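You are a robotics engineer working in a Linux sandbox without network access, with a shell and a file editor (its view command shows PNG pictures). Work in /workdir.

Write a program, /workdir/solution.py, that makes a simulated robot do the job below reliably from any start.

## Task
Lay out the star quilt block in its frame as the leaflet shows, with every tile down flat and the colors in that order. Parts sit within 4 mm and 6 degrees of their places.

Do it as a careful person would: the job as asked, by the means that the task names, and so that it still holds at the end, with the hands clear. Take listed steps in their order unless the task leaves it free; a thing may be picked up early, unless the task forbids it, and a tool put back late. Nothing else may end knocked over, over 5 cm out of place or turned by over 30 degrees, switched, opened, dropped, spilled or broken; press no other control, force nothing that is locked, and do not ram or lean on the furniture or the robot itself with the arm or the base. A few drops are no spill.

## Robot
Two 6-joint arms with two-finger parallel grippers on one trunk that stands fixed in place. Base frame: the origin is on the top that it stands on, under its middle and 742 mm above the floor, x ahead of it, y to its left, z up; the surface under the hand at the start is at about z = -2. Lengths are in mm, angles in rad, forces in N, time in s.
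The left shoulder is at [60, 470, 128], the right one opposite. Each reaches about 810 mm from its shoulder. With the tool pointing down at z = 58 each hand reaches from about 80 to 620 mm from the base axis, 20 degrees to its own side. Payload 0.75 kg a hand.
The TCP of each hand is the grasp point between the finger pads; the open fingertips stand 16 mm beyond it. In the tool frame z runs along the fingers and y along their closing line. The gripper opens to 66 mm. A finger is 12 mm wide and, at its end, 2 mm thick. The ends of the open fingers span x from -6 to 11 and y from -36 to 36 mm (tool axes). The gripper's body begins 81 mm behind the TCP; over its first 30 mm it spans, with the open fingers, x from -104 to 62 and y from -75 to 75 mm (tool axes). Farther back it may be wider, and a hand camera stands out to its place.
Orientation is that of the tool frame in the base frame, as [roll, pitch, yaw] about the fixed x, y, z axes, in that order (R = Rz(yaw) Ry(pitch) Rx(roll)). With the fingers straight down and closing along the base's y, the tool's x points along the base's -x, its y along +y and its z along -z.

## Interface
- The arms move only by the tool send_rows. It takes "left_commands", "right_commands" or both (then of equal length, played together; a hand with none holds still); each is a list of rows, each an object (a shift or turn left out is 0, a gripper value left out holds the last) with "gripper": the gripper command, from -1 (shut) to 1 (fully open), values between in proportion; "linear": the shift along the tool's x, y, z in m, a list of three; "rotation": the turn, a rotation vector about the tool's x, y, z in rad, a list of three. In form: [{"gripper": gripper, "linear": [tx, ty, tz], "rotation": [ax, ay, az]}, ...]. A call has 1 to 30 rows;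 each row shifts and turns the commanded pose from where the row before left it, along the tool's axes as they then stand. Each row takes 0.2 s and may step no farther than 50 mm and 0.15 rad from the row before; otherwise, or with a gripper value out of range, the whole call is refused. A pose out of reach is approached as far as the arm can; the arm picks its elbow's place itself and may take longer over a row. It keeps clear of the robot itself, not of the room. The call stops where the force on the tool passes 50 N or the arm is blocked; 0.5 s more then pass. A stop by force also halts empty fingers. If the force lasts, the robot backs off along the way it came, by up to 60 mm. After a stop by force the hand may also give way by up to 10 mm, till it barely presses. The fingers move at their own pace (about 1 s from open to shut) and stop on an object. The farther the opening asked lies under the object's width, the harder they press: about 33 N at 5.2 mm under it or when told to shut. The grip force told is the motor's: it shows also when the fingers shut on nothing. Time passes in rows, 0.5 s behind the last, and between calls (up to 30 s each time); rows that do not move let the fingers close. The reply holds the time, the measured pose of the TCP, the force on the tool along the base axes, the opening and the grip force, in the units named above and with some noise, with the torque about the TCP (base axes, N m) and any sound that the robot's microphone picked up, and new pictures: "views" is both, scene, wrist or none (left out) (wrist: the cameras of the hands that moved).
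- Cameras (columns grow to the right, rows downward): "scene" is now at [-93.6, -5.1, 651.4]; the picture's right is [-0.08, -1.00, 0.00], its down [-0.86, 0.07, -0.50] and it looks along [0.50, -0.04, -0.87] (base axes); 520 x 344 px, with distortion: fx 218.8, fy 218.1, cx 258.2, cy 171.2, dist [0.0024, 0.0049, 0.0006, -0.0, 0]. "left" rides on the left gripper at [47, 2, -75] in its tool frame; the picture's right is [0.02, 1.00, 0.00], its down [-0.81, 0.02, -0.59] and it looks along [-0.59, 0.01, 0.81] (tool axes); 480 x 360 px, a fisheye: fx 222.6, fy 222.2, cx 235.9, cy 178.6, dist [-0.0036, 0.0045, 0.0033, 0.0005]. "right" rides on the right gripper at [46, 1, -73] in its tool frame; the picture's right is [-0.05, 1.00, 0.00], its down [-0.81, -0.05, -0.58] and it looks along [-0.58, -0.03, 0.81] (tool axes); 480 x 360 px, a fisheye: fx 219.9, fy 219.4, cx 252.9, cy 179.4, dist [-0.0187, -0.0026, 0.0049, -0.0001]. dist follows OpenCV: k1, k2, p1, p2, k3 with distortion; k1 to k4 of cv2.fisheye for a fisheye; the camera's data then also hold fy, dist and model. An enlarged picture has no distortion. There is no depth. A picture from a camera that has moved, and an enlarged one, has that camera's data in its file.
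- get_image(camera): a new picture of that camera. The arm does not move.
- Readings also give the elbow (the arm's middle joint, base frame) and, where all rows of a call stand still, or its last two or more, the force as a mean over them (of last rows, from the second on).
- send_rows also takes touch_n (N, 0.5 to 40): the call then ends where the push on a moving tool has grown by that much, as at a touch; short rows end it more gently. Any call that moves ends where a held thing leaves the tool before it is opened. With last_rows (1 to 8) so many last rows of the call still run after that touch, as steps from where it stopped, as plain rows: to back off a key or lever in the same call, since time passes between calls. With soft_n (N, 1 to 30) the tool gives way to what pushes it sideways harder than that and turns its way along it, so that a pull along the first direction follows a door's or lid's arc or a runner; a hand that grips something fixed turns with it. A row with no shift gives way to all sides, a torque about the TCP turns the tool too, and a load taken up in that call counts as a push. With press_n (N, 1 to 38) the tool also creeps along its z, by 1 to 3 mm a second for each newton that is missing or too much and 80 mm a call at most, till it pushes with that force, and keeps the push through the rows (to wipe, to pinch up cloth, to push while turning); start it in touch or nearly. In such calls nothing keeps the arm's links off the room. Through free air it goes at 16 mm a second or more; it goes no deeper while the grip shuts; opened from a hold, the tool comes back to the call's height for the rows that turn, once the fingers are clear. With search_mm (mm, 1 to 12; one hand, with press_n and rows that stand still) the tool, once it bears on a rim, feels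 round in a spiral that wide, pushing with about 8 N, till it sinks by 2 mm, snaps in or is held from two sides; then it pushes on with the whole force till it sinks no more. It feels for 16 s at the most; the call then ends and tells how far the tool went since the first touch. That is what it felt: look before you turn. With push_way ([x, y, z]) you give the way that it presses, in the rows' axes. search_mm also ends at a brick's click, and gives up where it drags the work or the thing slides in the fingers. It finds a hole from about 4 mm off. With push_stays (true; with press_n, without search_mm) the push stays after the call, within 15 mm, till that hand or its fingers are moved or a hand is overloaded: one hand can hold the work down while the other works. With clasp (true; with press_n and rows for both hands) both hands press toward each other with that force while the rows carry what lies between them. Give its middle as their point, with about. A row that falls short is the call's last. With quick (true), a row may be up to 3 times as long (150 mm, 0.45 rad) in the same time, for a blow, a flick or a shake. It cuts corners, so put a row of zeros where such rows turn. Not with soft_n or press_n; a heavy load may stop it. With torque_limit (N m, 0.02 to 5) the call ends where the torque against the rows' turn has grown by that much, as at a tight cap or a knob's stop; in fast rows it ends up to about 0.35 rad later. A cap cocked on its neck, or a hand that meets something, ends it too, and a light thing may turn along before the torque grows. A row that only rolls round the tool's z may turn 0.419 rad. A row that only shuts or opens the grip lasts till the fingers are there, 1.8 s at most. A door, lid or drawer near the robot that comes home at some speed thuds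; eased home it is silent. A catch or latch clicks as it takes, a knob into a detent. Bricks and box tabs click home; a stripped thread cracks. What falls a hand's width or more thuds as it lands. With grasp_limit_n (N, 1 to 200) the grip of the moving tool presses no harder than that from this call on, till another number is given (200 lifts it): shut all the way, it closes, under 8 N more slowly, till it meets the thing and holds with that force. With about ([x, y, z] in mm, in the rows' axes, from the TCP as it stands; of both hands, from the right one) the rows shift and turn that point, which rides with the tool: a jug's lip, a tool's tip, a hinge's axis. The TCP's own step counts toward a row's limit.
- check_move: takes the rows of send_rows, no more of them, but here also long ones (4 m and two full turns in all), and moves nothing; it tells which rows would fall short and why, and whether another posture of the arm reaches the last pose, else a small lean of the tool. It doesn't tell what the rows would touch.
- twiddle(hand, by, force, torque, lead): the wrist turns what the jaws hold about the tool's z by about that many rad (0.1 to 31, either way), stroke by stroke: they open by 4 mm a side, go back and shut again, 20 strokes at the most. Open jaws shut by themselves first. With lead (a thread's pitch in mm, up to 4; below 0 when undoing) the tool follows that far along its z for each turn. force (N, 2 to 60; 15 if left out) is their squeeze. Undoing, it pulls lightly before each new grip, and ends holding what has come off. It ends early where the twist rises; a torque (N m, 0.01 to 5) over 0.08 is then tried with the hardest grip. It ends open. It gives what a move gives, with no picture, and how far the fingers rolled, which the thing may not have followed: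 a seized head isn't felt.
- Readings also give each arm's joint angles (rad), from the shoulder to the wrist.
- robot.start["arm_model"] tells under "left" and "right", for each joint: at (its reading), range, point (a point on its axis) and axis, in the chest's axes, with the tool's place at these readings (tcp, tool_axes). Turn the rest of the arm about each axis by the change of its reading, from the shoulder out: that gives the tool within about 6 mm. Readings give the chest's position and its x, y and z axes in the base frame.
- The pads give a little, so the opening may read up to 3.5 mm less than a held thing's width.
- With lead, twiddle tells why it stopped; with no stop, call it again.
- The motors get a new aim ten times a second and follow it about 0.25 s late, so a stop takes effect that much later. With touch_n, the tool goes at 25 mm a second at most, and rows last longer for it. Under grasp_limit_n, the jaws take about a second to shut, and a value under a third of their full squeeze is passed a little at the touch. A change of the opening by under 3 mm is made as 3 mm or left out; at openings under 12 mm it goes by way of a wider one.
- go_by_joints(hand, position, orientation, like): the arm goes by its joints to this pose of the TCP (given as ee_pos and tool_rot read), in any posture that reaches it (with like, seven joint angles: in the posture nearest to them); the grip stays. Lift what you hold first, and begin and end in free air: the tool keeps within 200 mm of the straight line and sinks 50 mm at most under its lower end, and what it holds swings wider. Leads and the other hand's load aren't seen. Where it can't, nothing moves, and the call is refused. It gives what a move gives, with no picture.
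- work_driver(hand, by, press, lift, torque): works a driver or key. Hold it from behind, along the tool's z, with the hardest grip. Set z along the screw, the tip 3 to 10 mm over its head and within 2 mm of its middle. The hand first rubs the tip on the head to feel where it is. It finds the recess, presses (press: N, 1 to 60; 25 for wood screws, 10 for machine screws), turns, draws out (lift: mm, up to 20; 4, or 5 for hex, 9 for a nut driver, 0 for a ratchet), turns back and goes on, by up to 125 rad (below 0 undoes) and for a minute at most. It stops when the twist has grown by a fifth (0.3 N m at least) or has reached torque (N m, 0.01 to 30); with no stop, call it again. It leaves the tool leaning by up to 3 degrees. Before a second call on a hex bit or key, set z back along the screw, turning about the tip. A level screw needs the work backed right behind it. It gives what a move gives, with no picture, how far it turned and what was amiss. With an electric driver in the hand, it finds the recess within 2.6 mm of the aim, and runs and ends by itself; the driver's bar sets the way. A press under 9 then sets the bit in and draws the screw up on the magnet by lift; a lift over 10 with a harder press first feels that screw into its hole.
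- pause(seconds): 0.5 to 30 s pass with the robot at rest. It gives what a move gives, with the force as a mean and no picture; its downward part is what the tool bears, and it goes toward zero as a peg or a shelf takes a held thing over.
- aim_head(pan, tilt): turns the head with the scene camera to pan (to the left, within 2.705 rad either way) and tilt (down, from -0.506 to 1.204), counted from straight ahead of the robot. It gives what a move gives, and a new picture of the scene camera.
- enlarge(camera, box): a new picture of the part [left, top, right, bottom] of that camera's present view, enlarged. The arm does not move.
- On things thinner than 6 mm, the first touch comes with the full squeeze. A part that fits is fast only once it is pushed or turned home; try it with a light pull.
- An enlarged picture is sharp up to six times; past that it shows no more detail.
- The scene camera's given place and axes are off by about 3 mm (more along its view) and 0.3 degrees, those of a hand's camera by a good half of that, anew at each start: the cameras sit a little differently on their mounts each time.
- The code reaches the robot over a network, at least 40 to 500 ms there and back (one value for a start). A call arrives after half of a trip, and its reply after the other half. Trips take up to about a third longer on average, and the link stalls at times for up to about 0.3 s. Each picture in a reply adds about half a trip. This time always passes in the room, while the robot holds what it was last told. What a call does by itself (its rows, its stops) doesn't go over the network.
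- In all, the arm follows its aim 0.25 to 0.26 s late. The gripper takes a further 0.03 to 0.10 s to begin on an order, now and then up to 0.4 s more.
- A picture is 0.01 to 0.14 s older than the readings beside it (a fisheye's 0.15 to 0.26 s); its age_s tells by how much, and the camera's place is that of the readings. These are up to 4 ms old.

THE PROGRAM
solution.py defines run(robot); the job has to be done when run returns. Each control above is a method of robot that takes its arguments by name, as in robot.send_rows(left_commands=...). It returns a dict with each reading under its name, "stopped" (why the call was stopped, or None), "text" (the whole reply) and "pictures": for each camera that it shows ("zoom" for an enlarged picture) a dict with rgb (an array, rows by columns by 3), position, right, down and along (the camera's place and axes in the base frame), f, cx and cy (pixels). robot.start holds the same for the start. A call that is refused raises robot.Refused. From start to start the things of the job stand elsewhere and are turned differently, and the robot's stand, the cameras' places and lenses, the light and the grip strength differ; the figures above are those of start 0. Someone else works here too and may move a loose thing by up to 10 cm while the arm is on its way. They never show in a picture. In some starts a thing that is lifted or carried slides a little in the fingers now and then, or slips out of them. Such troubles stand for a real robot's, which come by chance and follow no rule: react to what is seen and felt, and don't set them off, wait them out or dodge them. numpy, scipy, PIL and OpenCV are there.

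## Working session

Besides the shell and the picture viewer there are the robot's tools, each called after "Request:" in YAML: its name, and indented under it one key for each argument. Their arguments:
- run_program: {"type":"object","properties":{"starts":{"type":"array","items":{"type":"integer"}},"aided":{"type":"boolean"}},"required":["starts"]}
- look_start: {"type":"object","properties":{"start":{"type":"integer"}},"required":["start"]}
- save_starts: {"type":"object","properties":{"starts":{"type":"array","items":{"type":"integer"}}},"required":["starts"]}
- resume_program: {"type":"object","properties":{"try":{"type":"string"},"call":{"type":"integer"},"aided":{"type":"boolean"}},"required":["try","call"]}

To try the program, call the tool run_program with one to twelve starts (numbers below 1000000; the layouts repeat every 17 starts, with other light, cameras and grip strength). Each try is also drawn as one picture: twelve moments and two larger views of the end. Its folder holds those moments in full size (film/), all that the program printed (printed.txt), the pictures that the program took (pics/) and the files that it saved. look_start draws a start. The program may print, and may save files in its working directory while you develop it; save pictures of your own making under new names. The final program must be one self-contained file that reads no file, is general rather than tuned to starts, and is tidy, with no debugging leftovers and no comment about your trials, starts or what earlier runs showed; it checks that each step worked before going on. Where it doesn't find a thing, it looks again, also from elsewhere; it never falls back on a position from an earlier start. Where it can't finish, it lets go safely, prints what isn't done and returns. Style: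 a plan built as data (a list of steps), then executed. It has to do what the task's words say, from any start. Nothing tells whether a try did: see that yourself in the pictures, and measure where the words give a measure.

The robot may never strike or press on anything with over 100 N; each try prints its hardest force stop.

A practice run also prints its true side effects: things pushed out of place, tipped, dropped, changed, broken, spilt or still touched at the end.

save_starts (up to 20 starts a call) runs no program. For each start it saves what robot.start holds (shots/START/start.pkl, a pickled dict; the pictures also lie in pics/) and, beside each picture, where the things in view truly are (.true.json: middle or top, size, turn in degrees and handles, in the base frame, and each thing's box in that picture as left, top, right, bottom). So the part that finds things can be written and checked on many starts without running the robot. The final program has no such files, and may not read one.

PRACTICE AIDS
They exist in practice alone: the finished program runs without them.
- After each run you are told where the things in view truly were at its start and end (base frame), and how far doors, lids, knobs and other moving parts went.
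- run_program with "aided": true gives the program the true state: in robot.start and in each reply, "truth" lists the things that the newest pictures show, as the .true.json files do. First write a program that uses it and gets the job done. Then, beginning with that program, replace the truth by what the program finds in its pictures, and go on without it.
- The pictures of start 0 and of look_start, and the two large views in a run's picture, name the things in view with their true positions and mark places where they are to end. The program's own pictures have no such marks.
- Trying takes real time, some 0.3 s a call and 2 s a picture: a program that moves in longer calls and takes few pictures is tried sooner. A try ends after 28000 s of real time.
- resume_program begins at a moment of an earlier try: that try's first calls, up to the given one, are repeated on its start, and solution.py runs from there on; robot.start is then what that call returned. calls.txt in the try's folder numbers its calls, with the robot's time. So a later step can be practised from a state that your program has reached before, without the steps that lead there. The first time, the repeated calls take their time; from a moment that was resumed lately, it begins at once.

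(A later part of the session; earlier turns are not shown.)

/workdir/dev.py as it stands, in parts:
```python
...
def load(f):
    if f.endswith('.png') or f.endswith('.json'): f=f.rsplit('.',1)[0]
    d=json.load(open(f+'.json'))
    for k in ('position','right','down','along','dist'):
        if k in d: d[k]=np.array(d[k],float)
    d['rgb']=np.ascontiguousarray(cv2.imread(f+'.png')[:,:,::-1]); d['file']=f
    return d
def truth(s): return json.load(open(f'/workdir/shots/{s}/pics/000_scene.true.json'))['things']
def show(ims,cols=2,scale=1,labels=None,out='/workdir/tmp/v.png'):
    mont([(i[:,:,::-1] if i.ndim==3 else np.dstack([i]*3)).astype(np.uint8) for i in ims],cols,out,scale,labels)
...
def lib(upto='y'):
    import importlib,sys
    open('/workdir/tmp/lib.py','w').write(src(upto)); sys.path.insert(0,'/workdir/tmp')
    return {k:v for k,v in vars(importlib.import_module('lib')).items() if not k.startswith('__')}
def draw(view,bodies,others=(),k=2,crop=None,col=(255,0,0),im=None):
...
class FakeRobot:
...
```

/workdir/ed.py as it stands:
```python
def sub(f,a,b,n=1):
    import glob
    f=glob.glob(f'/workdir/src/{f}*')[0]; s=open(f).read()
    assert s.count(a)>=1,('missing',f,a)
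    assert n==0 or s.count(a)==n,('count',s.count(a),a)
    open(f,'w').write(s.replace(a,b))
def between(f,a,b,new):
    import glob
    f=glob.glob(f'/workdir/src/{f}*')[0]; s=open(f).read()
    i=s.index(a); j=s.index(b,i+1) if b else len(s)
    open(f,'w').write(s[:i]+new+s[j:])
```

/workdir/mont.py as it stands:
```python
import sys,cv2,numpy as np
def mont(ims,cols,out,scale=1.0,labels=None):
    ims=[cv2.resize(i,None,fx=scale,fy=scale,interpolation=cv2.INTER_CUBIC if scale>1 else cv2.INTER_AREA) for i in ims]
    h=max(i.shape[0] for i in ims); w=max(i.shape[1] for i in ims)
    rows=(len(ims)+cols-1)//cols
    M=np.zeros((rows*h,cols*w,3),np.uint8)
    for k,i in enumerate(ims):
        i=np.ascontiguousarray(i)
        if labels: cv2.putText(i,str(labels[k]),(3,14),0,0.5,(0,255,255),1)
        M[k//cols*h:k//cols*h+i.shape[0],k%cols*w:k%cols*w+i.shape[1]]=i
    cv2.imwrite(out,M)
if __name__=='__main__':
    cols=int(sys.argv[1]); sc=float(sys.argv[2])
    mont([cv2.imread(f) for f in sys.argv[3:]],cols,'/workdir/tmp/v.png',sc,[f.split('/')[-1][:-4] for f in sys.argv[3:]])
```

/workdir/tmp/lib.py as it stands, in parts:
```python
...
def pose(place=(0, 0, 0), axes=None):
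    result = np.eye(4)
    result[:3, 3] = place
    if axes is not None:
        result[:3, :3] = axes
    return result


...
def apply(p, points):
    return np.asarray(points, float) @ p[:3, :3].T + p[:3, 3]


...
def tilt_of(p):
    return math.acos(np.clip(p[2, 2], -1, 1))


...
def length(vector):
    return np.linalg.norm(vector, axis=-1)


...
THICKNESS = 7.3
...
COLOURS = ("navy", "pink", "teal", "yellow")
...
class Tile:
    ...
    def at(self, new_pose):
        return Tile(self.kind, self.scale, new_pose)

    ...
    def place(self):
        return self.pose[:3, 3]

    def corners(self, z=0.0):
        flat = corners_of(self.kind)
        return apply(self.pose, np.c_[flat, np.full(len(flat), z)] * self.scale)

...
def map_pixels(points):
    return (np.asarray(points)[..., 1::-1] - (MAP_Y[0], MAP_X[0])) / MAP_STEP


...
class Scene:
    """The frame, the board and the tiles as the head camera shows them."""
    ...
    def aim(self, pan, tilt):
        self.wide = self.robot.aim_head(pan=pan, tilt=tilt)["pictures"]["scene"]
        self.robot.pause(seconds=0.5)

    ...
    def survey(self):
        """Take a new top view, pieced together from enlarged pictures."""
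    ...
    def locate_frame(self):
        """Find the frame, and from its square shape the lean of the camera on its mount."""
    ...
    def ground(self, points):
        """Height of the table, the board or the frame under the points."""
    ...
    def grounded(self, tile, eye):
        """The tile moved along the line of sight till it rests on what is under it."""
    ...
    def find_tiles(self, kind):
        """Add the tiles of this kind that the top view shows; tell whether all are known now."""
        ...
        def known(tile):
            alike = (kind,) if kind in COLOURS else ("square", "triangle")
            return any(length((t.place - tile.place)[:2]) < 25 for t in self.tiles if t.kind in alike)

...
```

```bash
cd /workdir && cat src/a_geom.py src/b_shapes.py src/c_fit.py
```

```text
import math
from dataclasses import dataclass, field, replace

import cv2
import numpy as np
from scipy.ndimage import gaussian_filter1d
from scipy.optimize import least_squares
from scipy.spatial import ConvexHull
from scipy.spatial.transform import Rotation


# ---------------------------------------------------------------- poses

def turn(vector):
    return cv2.Rodrigues(np.array(vector, float))[0]


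def turn_of(matrix):
    return Rotation.from_matrix(matrix[:3, :3]).as_rotvec()


def pose(place=(0, 0, 0), axes=None):
    result = np.eye(4)
    result[:3, 3] = place
    if axes is not None:
        result[:3, :3] = axes
    return result


def flat_pose(x, y, z, yaw):
    return pose((x, y, z), turn((0, 0, yaw)))


def inverse(p):
    return pose(-p[:3, :3].T @ p[:3, 3], p[:3, :3].T)


def apply(p, points):
    return np.asarray(points, float) @ p[:3, :3].T + p[:3, 3]


def nudged(p, change):
    """The pose shifted and turned along its own axes."""
    return p @ pose(change[:3], turn(change[3:6]))


def difference(a, b):
    """The change that nudges pose a into pose b."""
    step = inverse(a) @ b
    return np.r_[step[:3, 3], turn_of(step)]


def raised(p, height):
    return pose((0, 0, height)) @ p


def yaw_of(p):
    return math.atan2(p[1, 0] - p[0, 1], p[0, 0] + p[1, 1])


def tilt_of(p):
    return math.acos(np.clip(p[2, 2], -1, 1))


def wrapped(angle, period=2 * math.pi):
    return (angle + period / 2) % period - period / 2


def length(vector):
    return np.linalg.norm(vector, axis=-1)


def unit(vector):
    return vector / (length(vector)[..., None] + 1e-12)


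# ---------------------------------------------------------------- cameras

class View:
    """One picture with its lens and the camera pose that was read with it."""

    def __init__(self, picture):
        self.rgb = np.ascontiguousarray(picture["rgb"])
        axes = np.column_stack([picture[k] for k in ("right", "down", "along")])
        self.pose = pose(picture["position"], Rotation.from_matrix(axes).as_matrix())
        self.focal = np.array([picture["f"], picture.get("fy", picture["f"])])
        self.centre = np.array([picture["cx"], picture["cy"]]) - 0.5
        self.dist = picture.get("dist")
        self.fisheye = picture.get("model") == "fisheye"
        self.size = np.array(self.rgb.shape[1::-1])

    def pixels(self, points):
        """Pixels of points given in the camera's frame."""
        xy, z = points[..., :2], points[..., 2]
        if self.fisheye:
            angle = np.arctan2(length(xy), z)
            bent = angle * np.polyval(np.r_[self.dist[::-1], 1], angle ** 2)
            flat = unit(xy) * bent[..., None]
        else:
            flat = xy / np.maximum(z, 1e-3)[..., None]
            if self.dist is not None:
                r2 = (flat ** 2).sum(-1, keepdims=True)
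                flat = flat * (1 + self.dist[0] * r2 + self.dist[1] * r2 ** 2)
        return flat * self.focal + self.centre

    def rays(self, pixels):
        """Viewing directions of pixels, in the camera's frame."""
        flat = (np.asarray(pixels, float) - self.centre) / self.focal
        if not self.fisheye:
            return unit(np.concatenate([flat, np.ones_like(flat[..., :1])], -1))
        angle = bent = length(flat)[..., None]
        for _ in range(5):
            angle = bent / np.polyval(np.r_[self.dist[::-1], 1], angle ** 2)
        return np.concatenate([unit(flat) * np.sin(angle), np.cos(angle)], -1)

    def project(self, points):
        return self.pixels(apply(inverse(self.pose), points))

    def on_level(self, pixels, z):
        """Where the pixels' rays meet the level plane at height z."""
        rays = self.rays(pixels) @ self.pose[:3, :3].T
        return self.pose[:3, 3] + rays * ((z - self.pose[2, 3]) / rays[..., 2:])

    def shows(self, points):
        """Which points the lens covers."""
        return unit(apply(inverse(self.pose), points))[:, 2] > 0.5


# ---------------------------------------------------------------- shapes
# Proportions of the kit in mm, for squares of side 60; its size is measured.

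THICKNESS = 7.3
KNOB_RADIUS = 6.55
KNOB_HEIGHT = 17.2
DIAMOND_HALF = 55.0
TRIANGLE_HALF = 41.95
TRIANGLE_BACK = 16.7
FRAME_INNER = 106.3
FRAME_OUTER = 124.75
RIM_HEIGHT = 7.1
FLOOR_HEIGHT = 1.2


FACE, FOOT, KNOB = range(3)
COLOURS = ("navy", "pink", "teal", "yellow")


def corners_of(kind):
    """A tile's outline round its knob, counterclockwise."""
    if kind == "square":
        return 30.0 * np.array([(1, 1), (-1, 1), (-1, -1), (1, -1)])
    if kind == "triangle":
        return TRIANGLE_HALF * np.array([(1, 0), (0, 1), (-1, 0)]) - (0, TRIANGLE_BACK)
    narrow = math.tan(math.pi / 8)
    return DIAMOND_HALF * np.array([(1, 0), (0, narrow), (-1, 0), (0, -narrow)])


def period_of(kind):
    return {"square": math.pi / 2, "triangle": 2 * math.pi}.get(kind, math.pi)


def sides_of(corners):
    """Start, end and outward normal of each side of an outline."""
    ends = np.roll(corners, -1, 0)
    return zip(corners, ends, unit(ends - corners)[:, ::-1] * (1, -1))


def prism(corners, low, high):
    """A convex solid as planes (n, d), with n.p <= d inside."""
    walls = [(*normal, 0, normal @ start) for start, _, normal in sides_of(corners)]
    return np.array(walls + [(0, 0, 1, high), (0, 0, -1, -low)], float)


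def line(start, end, spacing=2.0):
    start, end = np.array(start, float), np.array(end, float)
    count = max(4, int(length(end - start) / spacing))
    return np.linspace(start, end, count + 1)[1:-1]


def circle(count):
    angles = np.arange(count) * 2 * math.pi / count
    return np.column_stack([np.cos(angles), np.sin(angles)])


@dataclass(eq=False)
class Tile:
    """A tile; its origin is the foot of the knob, on the top face."""
    kind: str
    scale: float
    pose: np.ndarray

    def at(self, new_pose):
        return Tile(self.kind, self.scale, new_pose)

    @property
    def place(self):
        return self.pose[:3, 3]

    def corners(self, z=0.0):
        flat = corners_of(self.kind)
        return apply(self.pose, np.c_[flat, np.full(len(flat), z)] * self.scale)

    def solids(self):
        return [prism(corners_of(self.kind), -THICKNESS, 0),
                prism(KNOB_RADIUS * circle(10), 0, KNOB_HEIGHT)]

    def face(self):
        """Points spread over the top face."""
        rim = np.vstack([line((*a, 0), (*b, 0), 4) for a, b, _ in sides_of(corners_of(self.kind))])
        return np.vstack([rim * share for share in (0.55, 0.7, 0.85)])

    def knob(self):
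        return line((0, 0, 0.4 * KNOB_HEIGHT), (0, 0, KNOB_HEIGHT), 1)

    def edges(self, eye):
        """Runs of points on the edges that show from eye, each with the part that it bounds."""
        runs = []
        for start, end, normal in sides_of(corners_of(self.kind)):
            runs.append((line((*start, 0), (*end, 0)), FACE))
            if normal @ (eye[:2] - start) > 0:
                runs.append((line((*start, -THICKNESS), (*end, -THICKNESS)), FOOT))
        toward = math.atan2(eye[1], eye[0])
        half = math.acos(min(1.0, KNOB_RADIUS / max(length(eye[:2]), 1e-6)))

        def round_knob(angle, z):
            return np.array([KNOB_RADIUS * math.cos(toward + angle),
                             KNOB_RADIUS * math.sin(toward + angle), z])

        shoulder = KNOB_HEIGHT - 1.65
        far = np.linspace(half, 2 * math.pi - half, int(24 - 7 * half))
        runs.append((np.array([round_knob(a, shoulder) for a in far]), KNOB))
        if half > 1.1:
            runs.append((np.array([round_knob(a, 0) for a in np.linspace(-1, 1, 8)]), KNOB))
            runs.append((line(round_knob(half, 0), round_knob(half, shoulder)), KNOB))
            runs.append((line(round_knob(-half, shoulder), round_knob(-half, 0)), KNOB))
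        return runs


@dataclass(eq=False)
class Frame:
    """The frame; its origin is the middle of its floor."""
    scale: float
    pose: np.ndarray

    def solids(self):
        bar = np.array([(FRAME_OUTER, -FRAME_OUTER), (FRAME_OUTER, FRAME_OUTER),
                        (FRAME_INNER, FRAME_OUTER), (FRAME_INNER, -FRAME_OUTER)])
        return [prism(bar @ turn((0, 0, k * math.pi / 2))[:2, :2], -FLOOR_HEIGHT, RIM_HEIGHT)
                for k in range(4)]

    def face(self):
        middle = corners_of("square") * (FRAME_INNER + FRAME_OUTER) / 60
        return np.vstack([line((*a, RIM_HEIGHT), (*b, RIM_HEIGHT), 4) for a, b, _ in sides_of(middle)])

    def edges(self, eye):
        runs = []
        for a, b, normal in sides_of(corners_of("square") / 30):
            def edge(half, z, start=a, end=b):
                return line((*start * half, z), (*end * half, z), 3)
            outside = normal @ eye[:2]
            runs.append((edge(FRAME_OUTER, -FLOOR_HEIGHT if outside > FRAME_OUTER else RIM_HEIGHT), FACE))
            runs.append((edge(FRAME_INNER, RIM_HEIGHT)[::-1], FACE))
            if outside < FRAME_INNER:
                runs.append((edge(FRAME_INNER, 0)[::-1], FOOT))
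        return runs


FINGER_END = 16.0
PAD_MIDDLE = 2.8


@dataclass(eq=False)
class Fingers:
    """The two fingers as the hand's camera sees them; the origin is the TCP."""
    opening: float
    pose: np.ndarray
    scale: float = 1.0

    def both(self, points):
        shifted = np.array(points, float) + (0, self.opening / 2, 0)
        return [shifted, shifted[::-1] * (1, -1, 1)]

    def solids(self):
        blade = [(x, y, FINGER_END) for x in (-2, 8.3) for y in (-0.3, 2)]
        blade += [(x, y, -43.5) for x, y in ((25, 0), (25, 18), (20, 28), (-21, 20), (-21, 0))]
        root = [(x, y, z) for x in (-30, 26) for y in (0, 38) for z in (-42.5, -58)]
        return [ConvexHull(p).equations * (1, 1, 1, -1) for p in self.both(blade) + self.both(root)]

    def face(self):
        return np.vstack(self.both(line((11, 2, 8), (20.5, 8, -25))))

    def edges(self, _eye):
        """The outline of the fully open fingers."""
        back = line((17.2, 21.2, -28.6), (8.2, 1.75, FINGER_END), 1.5)
        end = line((8, -0.3, FINGER_END), (-1, -0.2, FINGER_END), 1.0)
        inner = line((-1.2, -0.4, FINGER_END), (-13.2, 2.8, -19.7), 1.5)
        return [(run, FACE) for run in self.both(back) + self.both(end) + self.both(inner)]


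# ---------------------------------------------------------------- fitting shapes to pictures

# Brightness, red against green and yellow against blue, from logarithms of RGB.
OPPONENT = np.array([(1 / 3, 1 / 3, 1 / 3), (1, -1, 0), (0.5, 0.5, -1)], np.float32)
EDGE_WEIGHTS = np.array([1.0, 1.5, 2.0], np.float32)


def tint(rgb):
    return np.log(np.asarray(rgb, np.float32) + 12) @ OPPONENT.T


def sample(image, pixels):
    grid = np.asarray(pixels, np.float32)
    grid = grid[None] if grid.ndim == 2 else grid
    values = cv2.remap(image, grid, None, cv2.INTER_LINEAR, borderMode=cv2.BORDER_REPLICATE)
    return values[0] if np.ndim(pixels) == 2 else values


def hidden(points, eye, body, margin):
    """Which points lie behind or within the body, grown by margin, as seen from eye."""
    back = inverse(body.pose)
    origin = apply(back, eye) / body.scale
    ways = apply(back, points) / body.scale - origin
    result = np.zeros(len(points), bool)
    for planes in body.solids():
        rate = ways @ planes[:, :3].T + 1e-12
        reach = (planes[:, 3] + margin - planes[:, :3] @ origin) / rate
        enter = np.where(rate < 0, reach, 0).max(1)
        leave = np.where(rate > 0, reach, 1).min(1)
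        result |= enter < leave
    return result


def visible(view, points, body, others):
    eye = view.pose[:3, 3]
    pixels = view.project(points)
    good = ((pixels > 4) & (pixels < view.size - 5)).all(1) & view.shows(points)
    good &= ~hidden(points, eye, body, -0.8)
    for other in others:
        if other is not body and good.any():
            good[good] = ~hidden(points[good], eye, other, 0.6)
    return good


class Edges:
    """The visible edge points of some bodies, with the picture's profile across each."""

    def __init__(self, view, bodies, others):
        self.view, self.image = view, view.rgb.astype(np.float32)
        eye = view.pose[:3, 3]
        points, ways, runs, parts, colours = [], [], [], [], []
        for number, body in enumerate(bodies):
            found = body.edges(apply(inverse(body.pose), eye) / body.scale)
            counts = [len(run) for run, _ in found]
            spots = apply(body.pose, np.vstack([run for run, _ in found] + [body.face()]) * body.scale)
            good, seen = np.split(visible(view, spots, body, others), [sum(counts)])
            spots, face = np.split(spots, [sum(counts)])
            if seen.sum() < 3:
                continue
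            points.append(spots[good])
            ways.append((np.vstack([np.gradient(run, axis=0) for run, _ in found]) @ body.pose[:3, :3].T)[good])
            runs.append(np.repeat(100 * number + np.arange(len(found)), counts)[good])
            parts.append(np.repeat([part for _, part in found], counts)[good])
            palette = np.full((3, 3), np.nan)
            palette[FACE] = self.colour_at(face[seen])
            if KNOB in parts[-1]:
                palette[KNOB] = self.colour_at(apply(body.pose, body.knob() * body.scale))
            colours.append(palette[parts[-1]])
        self.count = sum(len(p) for p in points)
        if self.count:
            self.points, self.colours = np.vstack(points), np.vstack(colours)
            self.runs, self.parts = np.concatenate(runs), np.concatenate(parts)
            self.pixels = view.project(self.points)
            along = view.project(self.points + 0.1 * np.vstack(ways)) - self.pixels
            self.normals = unit(along)[:, ::-1] * (-1, 1)
            self.weights = np.minimum(1.0, 10 * length(along) / 3) * np.where(self.parts == KNOB, 1.5, 1)

    def colour_at(self, points):
        return np.median(tint(sample(self.image, self.view.project(points))), 0)

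    def quality(self, agreement):
        """The mean of how well all edges, the worst side of the face, and the knob agree."""
        def share(chosen):
            return (agreement * self.weights)[chosen].sum() / (self.weights[chosen].sum() + 1e-9)

        overall = share(slice(None))
        sides = [self.runs == run for run in np.unique(self.runs[self.parts == FACE])]
        worst = min([share(side) for side in sides if side.sum() > 7], default=overall)
        return (overall + worst + (share(self.parts == KNOB) if KNOB in self.parts else overall)) / 3

    def profiles(self, offsets, smoothing):
        grid = self.pixels[:, None] + self.normals[:, None] * offsets[:, None]
        beside = self.normals[:, None, ::-1] * (1, -1)
        values = sum(sample(self.image, grid + k * beside) for k in (-1, 0, 1)) / 3
        for run in np.unique(self.runs):
            values[self.runs == run] = gaussian_filter1d(values[self.runs == run], smoothing, 0)
        return values

    def strength(self, reach):
        """How much like the wanted edge the picture is at each half pixel across it, 0 to 1."""
        offsets = np.arange(-reach, reach + 0.25, 0.5)
        values = tint(self.profiles(offsets, 1.5))
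        slope = length(gaussian_filter1d(values, 1.6, 1, order=1) * EDGE_WEIGHTS) * 2
        inside = np.roll(gaussian_filter1d(values, 2, 1), 6, 1)
        unlike = length((inside - self.colours[:, None]) / (0.5, 0.25, 0.25))
        likeness = np.where(np.isnan(unlike), 0.6, 0.25 + 0.75 / (1 + unlike ** 2))
        result = slope / (slope + 0.08) * likeness
        result[:, :6] = result[:, -3:] = np.median(result)
        return result

    def peaks(self):
        """Offset in pixels and steepness of the picture's edge next to each point."""
        offsets = np.arange(-5, 5.1, 0.25)
        values = self.profiles(offsets, 1.0)
        values = (values / (values[:, 14:27].mean(1, keepdims=True) + 12)) @ OPPONENT.T
        slope = length(gaussian_filter1d(values, 2.4, 1, order=1) * EDGE_WEIGHTS) * 4
        tops = (slope > np.roll(slope, 1, 1)) & (slope >= np.roll(slope, -1, 1)) & (abs(offsets) < 3.1)
        best = (tops * np.sqrt(slope) * np.exp(-offsets ** 2 / 4)).argmax(1)
        left, middle, right = (slope[np.arange(self.count), best + k] for k in (-1, 0, 1))
        fine = np.clip(0.5 * (left - right) / (left - 2 * middle + right - 1e-9), -1, 1)
        return offsets[best] + 0.25 * fine, np.where(tops.any(1), middle, 0)

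    def jacobian(self, anchor):
        """Pixels that each edge point moves across its edge per shift, turn and growth at anchor."""
        arms = self.points - anchor[:3, 3]
        pull = np.column_stack([((self.view.project(self.points + 0.01 * axis) - self.pixels)
                                 * self.normals).sum(1) / 0.01 for axis in np.eye(3)])
        return np.column_stack([pull @ anchor[:3, :3], np.cross(arms, pull) @ anchor[:3, :3],
                                (pull * arms).sum(1)])


def search(edges, jacobian, start):
    """The likeliest change, in standard deviations, by annealed random search."""
    random = np.random.default_rng(0)
    spread = np.sqrt(np.average((jacobian ** 2).sum(1), weights=edges.weights))
    reach = int(np.clip(3.5 * spread + 5, 8, 70))
    strength = edges.strength(reach) * edges.weights[:, None]
    skip = 1 + edges.count // 300
    strength, jacobian = strength[::skip] * skip, jacobian[::skip].astype(np.float32)
    rows = np.arange(len(strength)) * strength.shape[1]
    trials = random.normal(size=(3000, 7)) * 1.2
    for blur in np.geomspace(max(0.3 * spread, 0.7), 0.4, 9):
        trials[0] = start
        table = gaussian_filter1d(strength, 2 * blur, 1).ravel()
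        shifts = (trials - start).astype(np.float32) @ jacobian.T
        columns = np.clip(2 * (shifts + reach) + 0.5, 0, 4 * reach).astype(np.int32)
        scores = table[columns + rows].sum(1) - 0.25 * (trials ** 2).sum(1)
        elite = trials[np.argsort(-scores)[:60]]
        a, b, c = elite[random.integers(60, size=(3, 1000))]
        trials = np.vstack([elite[:1], elite, a + (b - c) * random.uniform(0.1, 0.8, (1000, 1))])
    return elite[0]


@dataclass
class Fit:
    motion: np.ndarray
    growth: float = 1.0
    support: float = 0.0
    quality: float = 0.0
    count: float = 0.0
    doubt: np.ndarray = field(default_factory=lambda: np.full(7, np.inf))


def fit(view, bodies, anchor, spread, others=(), searches=1):
    """Move the bodies as one, about anchor, till their edges lie on those of the picture.

    spread holds the expected shifts, turns and growth along the anchor's axes.
    """
    spread = np.r_[spread, 0][:7] + 1e-9
    state = np.zeros(7)
    result = Fit(np.eye(4))
    for stage in range(searches + 3):
        moved = [replace(b, pose=result.motion @ b.pose, scale=b.scale * result.growth) for b in bodies]
        edges = Edges(view, moved, moved + list(others))
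        if edges.count < 12:
            return Fit(np.eye(4))
        jacobian = edges.jacobian(pose((result.motion @ anchor)[:3, 3], anchor[:3, :3])) * spread
        if stage < searches:
            state = search(edges, jacobian, state)
        else:
            offsets, slopes = edges.peaks()
            clear = slopes ** 2 / (slopes ** 2 + 0.04 ** 2)
            trust = edges.weights * clear
            step = np.zeros(7)
            for width in (1.2, 0.8, 0.6, 0.5):
                weights = 2 * trust / (1 + ((offsets - jacobian @ step) / width) ** 2) ** 2
                normal = jacobian.T @ (jacobian * weights[:, None]) + np.eye(7)
                step = np.linalg.solve(normal, jacobian.T @ (weights * offsets) - state)
            state = state + step
            agreement = clear / (1 + ((offsets - jacobian @ step) / 0.9) ** 4)
            result.count = agreement @ edges.weights
            result.support = result.count / edges.weights.sum()
            result.quality = edges.quality(agreement)
            result.doubt = np.sqrt(np.diag(np.linalg.inv(normal))) * spread
        result.motion = nudged(anchor, state * spread) @ inverse(anchor)
        result.growth = 1 + state[6] * spread[6]
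    return result
```

```bash
cd /workdir && cat src/d_scene.py t9.py t10.py
```

```text
# ---------------------------------------------------------------- finding things in the scene

# The scene is mapped as if the board were at this height; each arm learns how its readings differ.
BOARD_Z = 5.0
TABLE_Z = BOARD_Z - 9.5
MAP_STEP = 2.0
MAP_X = np.arange(-20, 740, MAP_STEP)
MAP_Y = np.arange(-660, 660, MAP_STEP)


def map_place(row, column):
    return np.stack([MAP_X[0] + row * MAP_STEP, MAP_Y[0] + column * MAP_STEP], -1)


def top_view(views, z):
    """The work area as seen from above, rows along x and columns along y."""
    grid = np.stack(np.meshgrid(MAP_X, MAP_Y, [z], indexing="ij"), -1)[:, :, 0]
    total, weight = np.zeros(grid.shape, np.float32), np.full(grid.shape[:2], 1e-6, np.float32)
    for view in views:
        pixels = view.project(grid)
        share = np.clip(np.minimum(pixels, view.size - 1 - pixels).min(-1), 0, 40)
        total += sample(cv2.GaussianBlur(view.rgb, (0, 0), 0.6), pixels) * share[..., None]
        weight += share
    return total / weight[..., None]


def find_frame(top, z):
    """A first guess of the frame: the squarest light patch within a dark rim."""
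    light = cv2.GaussianBlur(tint(top)[..., 0], (0, 0), 1)
    best, frame = 0.85, None
    for level in np.linspace(*np.percentile(light[light > 2.6], (5, 95)), 14):
        contours, _ = cv2.findContours(np.uint8(light > level), cv2.RETR_LIST, cv2.CHAIN_APPROX_NONE)
        for contour in contours:
            (column, row), (a, b), angle = cv2.minAreaRect(contour)
            scale = (a + b) * MAP_STEP / 4 / FRAME_INNER
            if 0.75 < scale < 1.3:
                squareness = -cv2.contourArea(contour, oriented=True) / max(a, b) ** 2
                if squareness > best:
                    yaw = wrapped(-math.radians(angle), math.pi / 2)
                    best, frame = squareness, Frame(scale, flat_pose(*map_place(row, column), z, yaw))
    return frame


# Each diamond's hue as a direction in the red-green, yellow-blue plane, and its least saturation.
HUES = {"navy": (-105, 0.25), "pink": (0, 0.45), "teal": (-152, 0.5), "yellow": (81, 0.75)}


def ramp(value, width):
    return np.clip(0.5 + value / width, 0, 1)


def hue_likeness(tints, colour):
    hue, least = HUES[colour]
    off = wrapped(np.degrees(np.arctan2(tints[..., 2], tints[..., 1])) - hue, 360)
    return ramp(25 - abs(off), 12) * ramp(length(tints[..., 1:]) / least - 1, 0.4)


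def stencil(corners, size, grow=0.0):
    """An outline, grown by so many mm, drawn into a map patch round the origin."""
    fine = np.zeros((4 * size, 4 * size), np.uint8)
    points = np.int32(np.round(corners[:, ::-1] * 4 / MAP_STEP + 2 * size - 0.5))
    cv2.fillPoly(fine, [points], 1)
    if grow:
        cv2.polylines(fine, [points], True, 1, int(8 * grow / MAP_STEP))
    return cv2.resize(np.float32(fine), (size, size), interpolation=cv2.INTER_AREA)


def likeness_maps(tints, kind):
    """Maps of where the top view, as tints against the mat, has this kind's colour."""
    if kind in HUES:
        return [hue_likeness(tints * gain, kind) for gain in (0.8, 1.15)]
    warmth = cv2.GaussianBlur(tints[..., 1] / 2 + tints[..., 2], (0, 0), 0.8)
    light = ramp(tints[..., 0] - 0.25, 0.2) * ramp(0.3 - abs(tints[..., 1]), 0.1)
    return [light * ramp(limit - warmth, 0.06) for limit in (0.14, 0.21, 0.28, 0.35, 0.42)]


def tile_guesses(tints, kind, scale, z):
    """Poses at which the top view looks like a tile of this kind, the best first."""
    best, best_yaw = np.zeros((2, *tints.shape[:2]), np.float32)
    maps = [np.float32(m) for m in likeness_maps(tints, kind)]
    for yaw in np.arange(0, period_of(kind), math.pi / 18):
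        corners = corners_of(kind) * scale @ turn((0, 0, -yaw))[:2, :2]
        inside = stencil(corners, 71)
        ring = stencil(corners, 71, 10) - stencil(corners, 71, 3)
        for likeness in maps:
            score = cv2.filter2D(likeness, -1, inside / inside.sum() - ring / ring.sum())
            best_yaw[score > best] = yaw
            best = np.maximum(best, score)
    rows, columns = np.nonzero((best > 0.3) & (best == cv2.dilate(best, np.ones((17, 17)))))
    order = np.argsort(-best[rows, columns])
    return [(best[r, c], Tile(kind, scale, flat_pose(*map_place(r, c), z, best_yaw[r, c])))
            for r, c in zip(rows[order], columns[order])]


def map_pixels(points):
    return (np.asarray(points)[..., 1::-1] - (MAP_Y[0], MAP_X[0])) / MAP_STEP


def tints_against_mat(top, frame):
    beside = [(x, side * y, 0) for x in range(-90, 91, 6) for y in range(140, 330, 6) for side in (-1, 1)]
    tints = tint(top)
    return tints - np.median(sample(tints, map_pixels(apply(frame.pose, np.array(beside) * frame.scale))), 0)


def find_board(tints, frame):
    """The least and greatest x, y of the grey board, along the frame's axes."""
    grid = np.stack(np.meshgrid(MAP_X, MAP_Y, [BOARD_Z], indexing="ij"), -1)[:, :, 0]
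    grey = (abs(tints[..., 0] + 0.25) < 0.55) & (length(tints[..., 1:]) < 0.13) & (robot_gap(grid) > 10)
    _, patches = cv2.connectedComponents(cv2.morphologyEx(np.uint8(grey), cv2.MORPH_OPEN, np.ones((5, 5))))
    local = apply(inverse(frame.pose), grid)[..., :2]
    beside = (abs(local) < (90, 250)).all(-1) & (abs(local[..., 1]) > 140) & (patches > 0)
    points = local[np.isin(patches, patches[beside])]
    points = np.vstack([points, [(-130, -130), (130, 130)]])
    return np.percentile(points, (0.5, 99.5), axis=0) + [(-3, -6), (3, 6)]


def robot_gap(points):
    """Distance in the plane from the robot's own feet: two shoulder plates and the head's post."""
    x, y = points[..., 0], abs(points[..., 1])
    return np.minimum(np.hypot(np.maximum(x - 160, 0), np.maximum(368 - y, 0)), np.hypot(x, y) - 55)


def read_star(view):
    """The four colours counterclockwise from the right, in the leaflet's picture of the finished block."""
    tints = tint(cv2.GaussianBlur(view.rgb, (0, 0), 0.8))
    paper = np.median(tints[tints[..., 0] > np.percentile(tints[..., 0], 75)], 0)
    best, order = 0.35, None
    for darker in (0.4, 0.55, 0.7, 0.85, 1.0):
        dark = cv2.morphologyEx(np.uint8(tints[..., 0] < paper[0] - darker), cv2.MORPH_OPEN, np.ones((3, 3)))
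        for contour in cv2.findContours(dark, cv2.RETR_LIST, cv2.CHAIN_APPROX_SIMPLE)[0]:
            hull = cv2.convexHull(contour)
            quad = np.float32(cv2.approxPolyDP(hull, 0.04 * cv2.arcLength(hull, True), True)[:, 0])
            if len(quad) != 4 or cv2.contourArea(quad) < 900:
                continue
            quad = quad[np.argsort(np.arctan2(*(quad - quad.mean(0)).T[::-1]))]
            warp = cv2.getPerspectiveTransform(np.float32([(-1, 1), (1, 1), (1, -1), (-1, -1)]), quad)

            def tints_at(points, warp=warp):
                return sample(tints, cv2.perspectiveTransform(np.float32([points]), warp)[0])

            white = np.median(tints_at([(x, y) for x in (-1.15, 1.15) for y in np.linspace(-0.8, 0.8, 9)]), 0)
            points = [np.outer(np.linspace(0.2, 0.7, 16), way) for way in circle(16)[1::2]]
            votes = np.array([[hue_likeness(1.5 * (tints_at(p) - white), c).mean() for c in COLOURS] for p in points])
            picks = votes.argmax(1)
            if len(set(picks)) == 4 and (picks[:4] == picks[4:]).all() and votes.max(1).mean() > best:
                best, order = votes.max(1).mean(), [COLOURS[k] for k in picks[:4]]
    return order


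def tile_count(kind):
    return 2 if kind in COLOURS else 4


def fit_tile(view, tile, spread, others=(), searches=1):
    result = fit(view, [tile], tile.pose, spread, others, searches)
    return tile.at(result.motion @ tile.pose), result


def match_tile(view, guess, spread, others):
    """Like fit_tile, but from several leans and turns of the guess while the match is poor."""
    def starts():
        yield guess
        for spin in (2.36, -2.36) if guess.kind == "triangle" else ():
            yield guess.at(nudged(guess.pose, (0, 0, 0, 0, 0, spin)))
        for way in circle(6):
            yield guess.at(nudged(flat_pose(*best[0].place, yaw_of(best[0].pose)), (0, 0, 0, *(0.22 * way), 0)))

    best = None
    for start in starts():
        found = fit_tile(view, start, spread, others, 2)
        if best is None or found[1].quality > best[1].quality:
            best = found
        if best[1].quality > 0.85:
            break
    return best


class Scene:
    """The frame, the board and the tiles as the head camera shows them."""

    def __init__(self, robot):
        self.robot = robot
        self.mount = np.eye(4)
        self.wide = self.top = self.frame = self.board = None
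        self.tiles = []

    def view(self, picture):
        view = View(picture)
        view.pose = view.pose @ self.mount
        return view

    def aim(self, pan, tilt):
        self.wide = self.robot.aim_head(pan=pan, tilt=tilt)["pictures"]["scene"]
        self.robot.pause(seconds=0.5)

    def enlarge(self, middle, half):
        size = View(self.wide).size
        half = np.clip(half, size / 12, size / 2 - 2)
        middle = np.clip(middle, half + 1, size - half - 1)
        box = [int(round(v)) for v in (*(middle - half), *(middle + half))]
        return self.view(self.robot.enlarge(camera="scene", box=box)["pictures"]["zoom"])

    def zoom(self, points):
        pixels = self.view(self.wide).project(points)
        return self.enlarge((pixels.min(0) + pixels.max(0)) / 2, np.ptp(pixels, axis=0) / 2 + 3)

    def zoom_on_frame(self):
        return self.zoom(apply(self.frame.pose, self.frame.face() * self.frame.scale * 1.1))

    def survey(self):
        """Take a new top view, pieced together from enlarged pictures."""
        wide = self.view(self.wide)
        corners = wide.project([(x, y, 0) for x in (MAP_X[0], MAP_X[-1]) for y in (-480, 480)])
        low, high = np.clip([corners.min(0), corners.max(0)], 0, wide.size)
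        step = (high - low) / (3, 2)
        views = [self.enlarge(low + step * (i + 0.5, j + 0.5), step / 2 + 5) for i in range(3) for j in range(2)]
        self.top = top_view(views, BOARD_Z)

    def locate_frame(self):
        """Find the frame, and from its square shape the lean of the camera on its mount."""
        self.frame = find_frame(self.top, BOARD_Z + FLOOR_HEIGHT)
        if self.frame is None:
            return False
        view = self.zoom_on_frame()
        result = fit(view, [self.frame], self.frame.pose, (4, 4, 0, 0.008, 0.008, 0.02, 0.02), searches=2)
        if result.support < 0.45:
            return False
        seen = result.motion @ self.frame.pose
        self.frame = Frame(self.frame.scale * result.growth, flat_pose(*seen[:3, 3], yaw_of(seen)))
        self.mount = self.mount @ inverse(view.pose) @ self.frame.pose @ inverse(seen) @ view.pose
        self.survey()
        self.board = find_board(tints_against_mat(self.top, self.frame), self.frame)
        return True

    def read_leaflet(self):
        for middle in (-70, 0, 70, -170, 170):
            area = [(x, middle + y, 0) for x in (180, 370) for y in (-170, 170)]
            order = read_star(self.zoom(apply(self.frame.pose, area)))
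            if order:
                return order
        return None

    def ground(self, points):
        """Height of the table, the board or the frame under the points."""
        local = apply(inverse(self.frame.pose), points)[..., :2]
        out = abs(local).max(-1) / self.frame.scale
        floor = self.frame.pose[2, 3]
        on_board = ((local > self.board[0]) & (local < self.board[1])).all(-1)
        return np.select([out < FRAME_INNER, out < FRAME_OUTER, on_board],
                         [floor, floor + RIM_HEIGHT * self.frame.scale, BOARD_Z], TABLE_Z)

    def grounded(self, tile, eye):
        """The tile moved along the line of sight till it rests on what is under it."""
        sight = tile.place - eye
        for _ in range(2):
            under = tile.corners(-THICKNESS)
            lowest = under.mean(0) if tilt_of(tile.pose) < 0.06 else under[under[:, 2].argmin()]
            tile = tile.at(pose(sight * (self.ground(lowest) - lowest[2]) / sight[2]) @ tile.pose)
        return tile

    def measure(self, guess, view, others):
        """The tile near the guess as the picture shows it, and the quality of the match."""
        eye, others = view.pose[:3, 3], [self.frame, *others]
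        tile, free = match_tile(view, guess, (7, 7, 4, 0.12, 0.12, 0.1), others)
        level = self.grounded(tile.at(flat_pose(*tile.place, yaw_of(tile.pose))), eye)
        level, flat = fit_tile(view, level, (1.5, 1.5, 0, 0, 0, 0.03), others)
        if flat.quality > free.quality - 0.08:
            return level, flat.quality
        return self.grounded(tile, eye), free.quality

    def find_tiles(self, kind):
        """Add the tiles of this kind that the top view shows; tell whether all are known now."""
        def missing():
            return tile_count(kind) - sum(t.kind == kind for t in self.tiles)

        def known(tile):
            alike = (kind,) if kind in COLOURS else ("square", "triangle")
            return any(length((t.place - tile.place)[:2]) < 25 for t in self.tiles if t.kind in alike)

        if missing():
            eye = self.view(self.wide).pose[:3, 3]
            tints = tints_against_mat(self.top, self.frame)
            for _, guess in tile_guesses(tints, kind, self.frame.scale, BOARD_Z)[:20]:
                guess = self.grounded(guess, eye)
                if missing() and not known(guess) and robot_gap(guess.place) > -10:
                    tile, quality = self.measure(guess, self.zoom(guess.corners()), self.tiles)
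                    trace("guess", kind, guess.place, quality)
                    if quality > 0.55 and not known(tile):
                        self.tiles.append(tile)
        return not missing()
from dev import *
import time
globals().update(lib())
import lib as B
for s in range(12):
    sup=[]; B.trace=lambda *a: sup.append(a[-1]); t0=time.time()
    S=Scene(FakeRobot(s)); S.aim(0,.95); S.survey(); ok=S.locate_frame(); order=S.read_leaflet()
    f=[S.find_tiles(k) for k in ('square','triangle')+COLOURS]; T=truth(s)
    C=np.array([t['centre'] for t in T]); P=np.array([apply(t.pose,np.array([0,4.3*(t.kind=='triangle'),5])*t.scale) for t in S.tiles]); j=length(P[:,None]-C).argmin(1)
    A=np.c_[P[:,:2],np.ones(len(P))]; res=C[j]-P; res-=A@np.linalg.lstsq(A,res,rcond=None)[0]
    sup=np.array(sup)
    print(s,ok,''.join(c[0] for c in order or []),all(f),abs(res).max(0),'tilt err %.1f'%max(abs(np.degrees(tilt_of(t.pose))-T[k]['tilt']) for t,k in zip(S.tiles,j)),np.sort(sup)[:len(sup)-13],'%.0fs'%(time.time()-t0))
    if s==11: S.robot=None; pickle.dump(S,open('tmp/scene11.pkl','wb'))
from dev import *
import sys
globals().update(lib())
import lib as B
ims=[];lab=[]
for s in map(int,sys.argv[1:]):
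    B.trace=lambda *a: 0
    S=Scene(FakeRobot(s)); S.aim(0,.95); S.survey(); ok=S.locate_frame()
    f=[S.find_tiles(k) for k in ('square','triangle')+COLOURS]; T=truth(s)
    C=np.array([t['centre'] for t in T]); P=np.array([apply(t.pose,np.array([0,4.3*(t.kind=='triangle'),5])*t.scale) for t in S.tiles]); j=length(P[:,None]-C).argmin(1)
    dz=np.median((C[j]-P)[:,2])
    for t,k,p in zip(S.tiles,j,P):
        if length(C[k]-p)>20 or abs(np.degrees(tilt_of(t.pose))-T[k]['tilt'])>3 or abs(C[k,2]-p[2]-dz)>3:
            ims.append(draw(S.zoom(t.corners()),[t],crop=(170,130))); lab.append('%d %s %.0f/%d'%(s,t.kind,np.degrees(tilt_of(t.pose)),T[k]['tilt']))
print(lab)
show(ims,4,1,lab)
```

```bash
cd /workdir && cat > t11.py <<'E'
from dev import *
import sys
globals().update(lib())
import lib as B
ims=[];lab=[];tops=[]
for s in map(int,sys.argv[1:]):
    log=[]
    B.trace=lambda *a: 0
    S=Scene(FakeRobot(s)); S.aim(0,.95); S.survey(); ok=S.locate_frame()
    m=S.measure
    def measure(g,v,o):
        t,q=m(g,v,o)
        if .42<q<.66: ims.append(draw(v,[t],crop=(130,100))); lab.append('%d %s %.2f'%(s,t.kind,q))
        return t,q
    S.measure=measure
    f=[S.find_tiles(k) for k in ('square','triangle')+COLOURS]
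    print(s,S.board.ravel())
show(ims,5,1,lab)
E
python3 t11.py 0 1 2 3 10
```

```text
0 [-139.82 -397.33  167.36  398.26]
1 [-141.29 -400.97  167.12  402.01]
2 [-139.58 -403.66  164.15  406.69]
3 [-141.18 -419.33  165.16  418.76]
10 [-137.18 -395.83  161.79  395.83]
```

View /workdir/tmp/v.png

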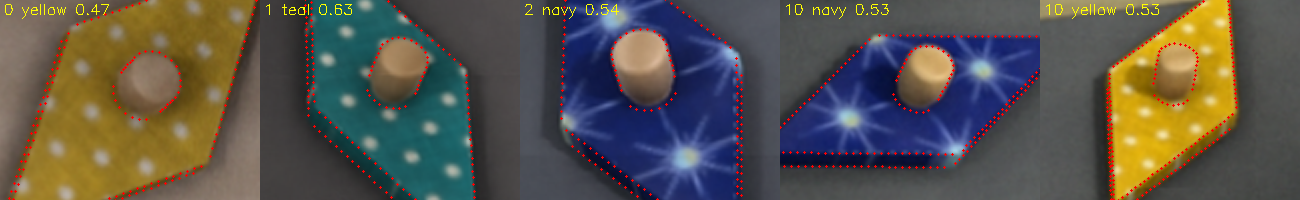

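```bash
cd /workdir && cat > t11.py <<'E'
from dev import *
import sys
globals().update(lib())
import lib as B
ims=[];lab=[];tops=[]
for s in map(int,sys.argv[1:]):
    B.trace=lambda *a: 0
    S=Scene(FakeRobot(s)); S.aim(0,.95); S.survey(); ok=S.locate_frame()
    f=[S.find_tiles(k) for k in ('square','triangle')+COLOURS]
    im=np.ascontiguousarray(S.top.astype(np.uint8))
    (a,b),(c,d)=S.board
    cv2.polylines(im,[np.int32(map_pixels(apply(S.frame.pose,[(a,b,0),(a,d,0),(c,d,0),(c,b,0)])))],True,(255,0,0),1)
    T=truth(s); C=np.array([t['centre'] for t in T])
    for t in S.tiles:
        k=length(C-t.place).argmin()
        cv2.polylines(im,[np.int32(map_pixels(t.corners()))],True,(0,255,0),1)
        cv2.putText(im,'%.0f/%.0f'%(t.place[2]+5,C[k,2]),tuple(np.int32(map_pixels(t.place))),0,.4,(255,0,0))
    ims.append(im)
show(ims,2,1)
E
python3 t11.py 1 3
```

```text
(no output)
```

View /workdir/tmp/v.png

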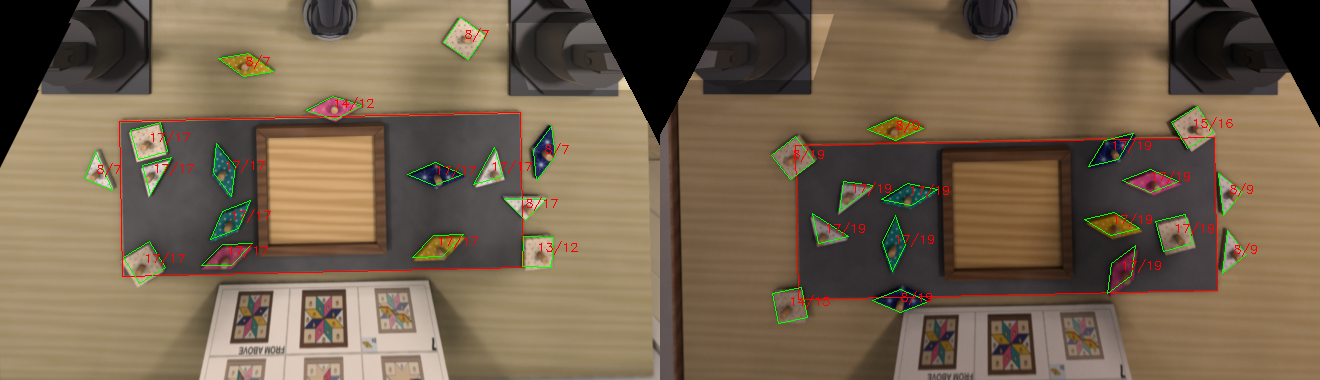

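```bash
cd /workdir && cat > e1.py <<'E'
from ed import *
between('d','    def grounded','    def measure','''    def grounded(self, tile, eye):
        """The tile moved along the line of sight till it rests on what is under it."""
        sight = tile.place - eye
        for _ in range(2):
            under = tile.corners(-THICKNESS)
            if tilt_of(tile.pose) < 0.06:
                under = (under + under.mean(0)) / 2
            else:
                under = under[[under[:, 2].argmin()]]
            tile = tile.at(pose(sight * (self.ground(under) - under[:, 2]).max() / sight[2]) @ tile.pose)
        return tile

''')
sub('d','if quality > 0.55 and not known(tile):','if quality > (0.4 if kind in COLOURS else 0.55) and not known(tile):')
E
python3 e1.py; (python3 t9.py > tmp/t9.txt 2>&1 &) ; cat solution.py; python3 - <<'E'
import pickle,numpy as np
np.set_printoptions(precision=3,suppress=True,linewidth=170)
s=pickle.load(open('shots/11/start.pkl','rb'))
print(s.keys()); print(s['arm_model'])
E
```

```text
import numpy as np, pickle, time
from scipy.spatial.transform import Rotation as Rot
DOWN=np.diag([-1.,1,-1])
def Rz(a): return Rot.from_rotvec([0,0,a]).as_matrix()
def run(robot):
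    log=[]; n=[0]
    r=robot.start
    cmd={h:[np.array(r[h+'_ee_pos']),DOWN.copy()] for h in ('left','right')}
    def call(name,tag,**k):
        t=time.time(); r=getattr(robot,name)(**k); n[0]+=1
        log.append(dict({a:b for a,b in r.items() if a!='pictures'},n=n[0],tag=tag,cmd={h:[c[0].copy(),c[1].copy()] for h,c in cmd.items()},dt=time.time()-t,pics=list(r['pictures'])))
        return r
    def go(h,p,R,tag,g=None,views='none',still=0,step=30):
        p0,R0=cmd[h]; p=np.array(p,float)
        w=Rot.from_matrix(R0.T@R).as_rotvec()
        N=int(max(1,np.ceil(np.linalg.norm(p-p0)/step),np.ceil(np.linalg.norm(w)/.14)))
        rows=[]
        for i in range(N):
            Ri=R0@Rot.from_rotvec(w*i/N).as_matrix()
            rows.append(dict(linear=list(Ri.T@(p-p0)/N/1000),rotation=list(w/N)))
        rows+=[dict(linear=[0,0,0]) for _ in range(still)]
        if g is not None: rows[0]['gripper']=g
        cmd[h]=[p,R]
        return call('send_rows',tag,**{h+'_commands':rows},views=views)
    go('right',[330,-470,280],DOWN,'park')
    go('left',[330,470,280],DOWN,'park')
    call('aim_head','head',pan=0,tilt=0.95)
    call('enlarge','frame',camera='scene',box=[200,136,330,222])
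    go('left',[380,0,120],DOWN,'a',g=-0.5,views='wrist')
    p=np.array([380,0,70.])
    go('left',p,DOWN,'a',views='wrist')
    go('left',p,DOWN,'still',views='wrist',still=5)
    for ax in range(3):
        for k,s in enumerate([1]*8+[-1]*12):
            p=p.copy(); p[ax]+=s*.5
            go('left',p,DOWN,'step%d'%ax,views='wrist' if k%2 else 'none')
    for h,sg in (('left',1),('right',-1)):
        for yaw in (0,-.8,-1.6,-2.4,-1.6,0,.8,1.6,0):
            go(h,[380,-20,80],Rz(yaw*sg)@DOWN,'yaw',views='wrist',still=2,g=0)
        for q in ([320,50,80],[450,50,80],[450,-90,80],[320,-90,80],[320,-20,160],[317,182*sg,90],[291,286*sg,90],[220,322*sg,90],[416,408*sg,90],[556,357*sg,90],[122,127*sg,90]):
            go(h,q,Rz(-.7*sg)@DOWN,'pos',views='wrist',still=2)
        go(h,[200,200*sg,120],DOWN,'shut',g=-1,views='wrist',still=5)
        call('enlarge','shut',camera=h,box=[180,90,300,210])
        go(h,[330,470*sg,280],DOWN,'park')
    pickle.dump(log,open('log.pkl','wb'))
dict_keys(['stopped', 'text', 'clock', 'left_ee_pos', 'left_tool_rot', 'left_ft_force', 'left_ft_torque', 'left_opening', 'left_grasp_force', 'left_joint angles', 'left_elbow', 'right_ee_pos', 'right_tool_rot', 'right_ft_force', 'right_ft_torque', 'right_opening', 'right_grasp_force', 'right_joint angles', 'right_elbow', 'chest position', 'chest axes', 'head pan, tilt', 'pictures', 'arm_model'])
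{'left': {'at': [0.90565, 0.29863, 0.0, 1.12172, 0.00192, 1.74358, 0.90164], 'range': [[-3.05433, 3.05433], [-1.81514, 1.22173], [0.0, 0.0], [0.03491, 3.10669], [-3.05433, 3.05433], [-1.8326, 2.19911], [-3.05433, 3.05433]], 'point': [[60.0, 470.0, -48.0], [60.0, 470.0, 0.0], [60.0, 470.0, 0.0], [149.6, 355.8, 269.2], [271.7, 200.2, 299.2], [332.7, 122.4, 314.2], [331.1, 124.1, 209.5]], 'axis': [[0.0, 0.0, -1.0], [0.7868, 0.6172, 0.0], [0.0, 0.0, 0.0], [0.7868, 0.6172, 0.0], [-0.6103, 0.7779, -0.1498], [0.787, 0.617, -0.0019], [0.0154, -0.0165, 0.9997]], 'slides': [False, False, False, False, False, False, False], 'tcp': [329.7, 125.7, 114.5], 'tool_axes': [[-0.9999, 0.0034, 0.0146], [0.0036, 0.9999, 0.0164], [-0.0146, 0.0165, -0.9998]]}, 'right': {'at': [0.89902, 0.25011, 0.0, 1.17321, 0.0007, 1.74097, 0.89047], 'range': [[-3.05433, 3.05433], [-1.81514, 1.22173], [0.0, 0.0], [0.03491, 3.10669], [-3.05433, 3.05433], [-1.8326, 2.19911], [-3.05433, 3.05433]], 'point': [[60.0, -470.0, -48.0], [60.0, -470.0, 0.0], [60.0, -470.0, 0.0], [142.1, -366.7, 276.0], [265.2, -211.9, 305.4], [326.8, -134.4, 320.1], [325.2, -136.3, 215.3]], 'axis': [[0.0, 0.0, 1.0], [-0.7828, 0.6223, 0.0], [0.0, 0.0, 0.0], [-0.7828, 0.6223, 0.0], [0.6156, 0.7743, 0.147], [-0.7828, 0.6223, 0.0007], [-0.0147, -0.0173, -0.9997]], 'slides': [False, False, False, False, False, False, False], 'tcp': [323.9, -137.9, 120.4], 'tool_axes': [[-0.9999, -0.0077, 0.014], [-0.008, 0.9998, -0.0172], [-0.0139, -0.0173, -0.9998]]}}
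```

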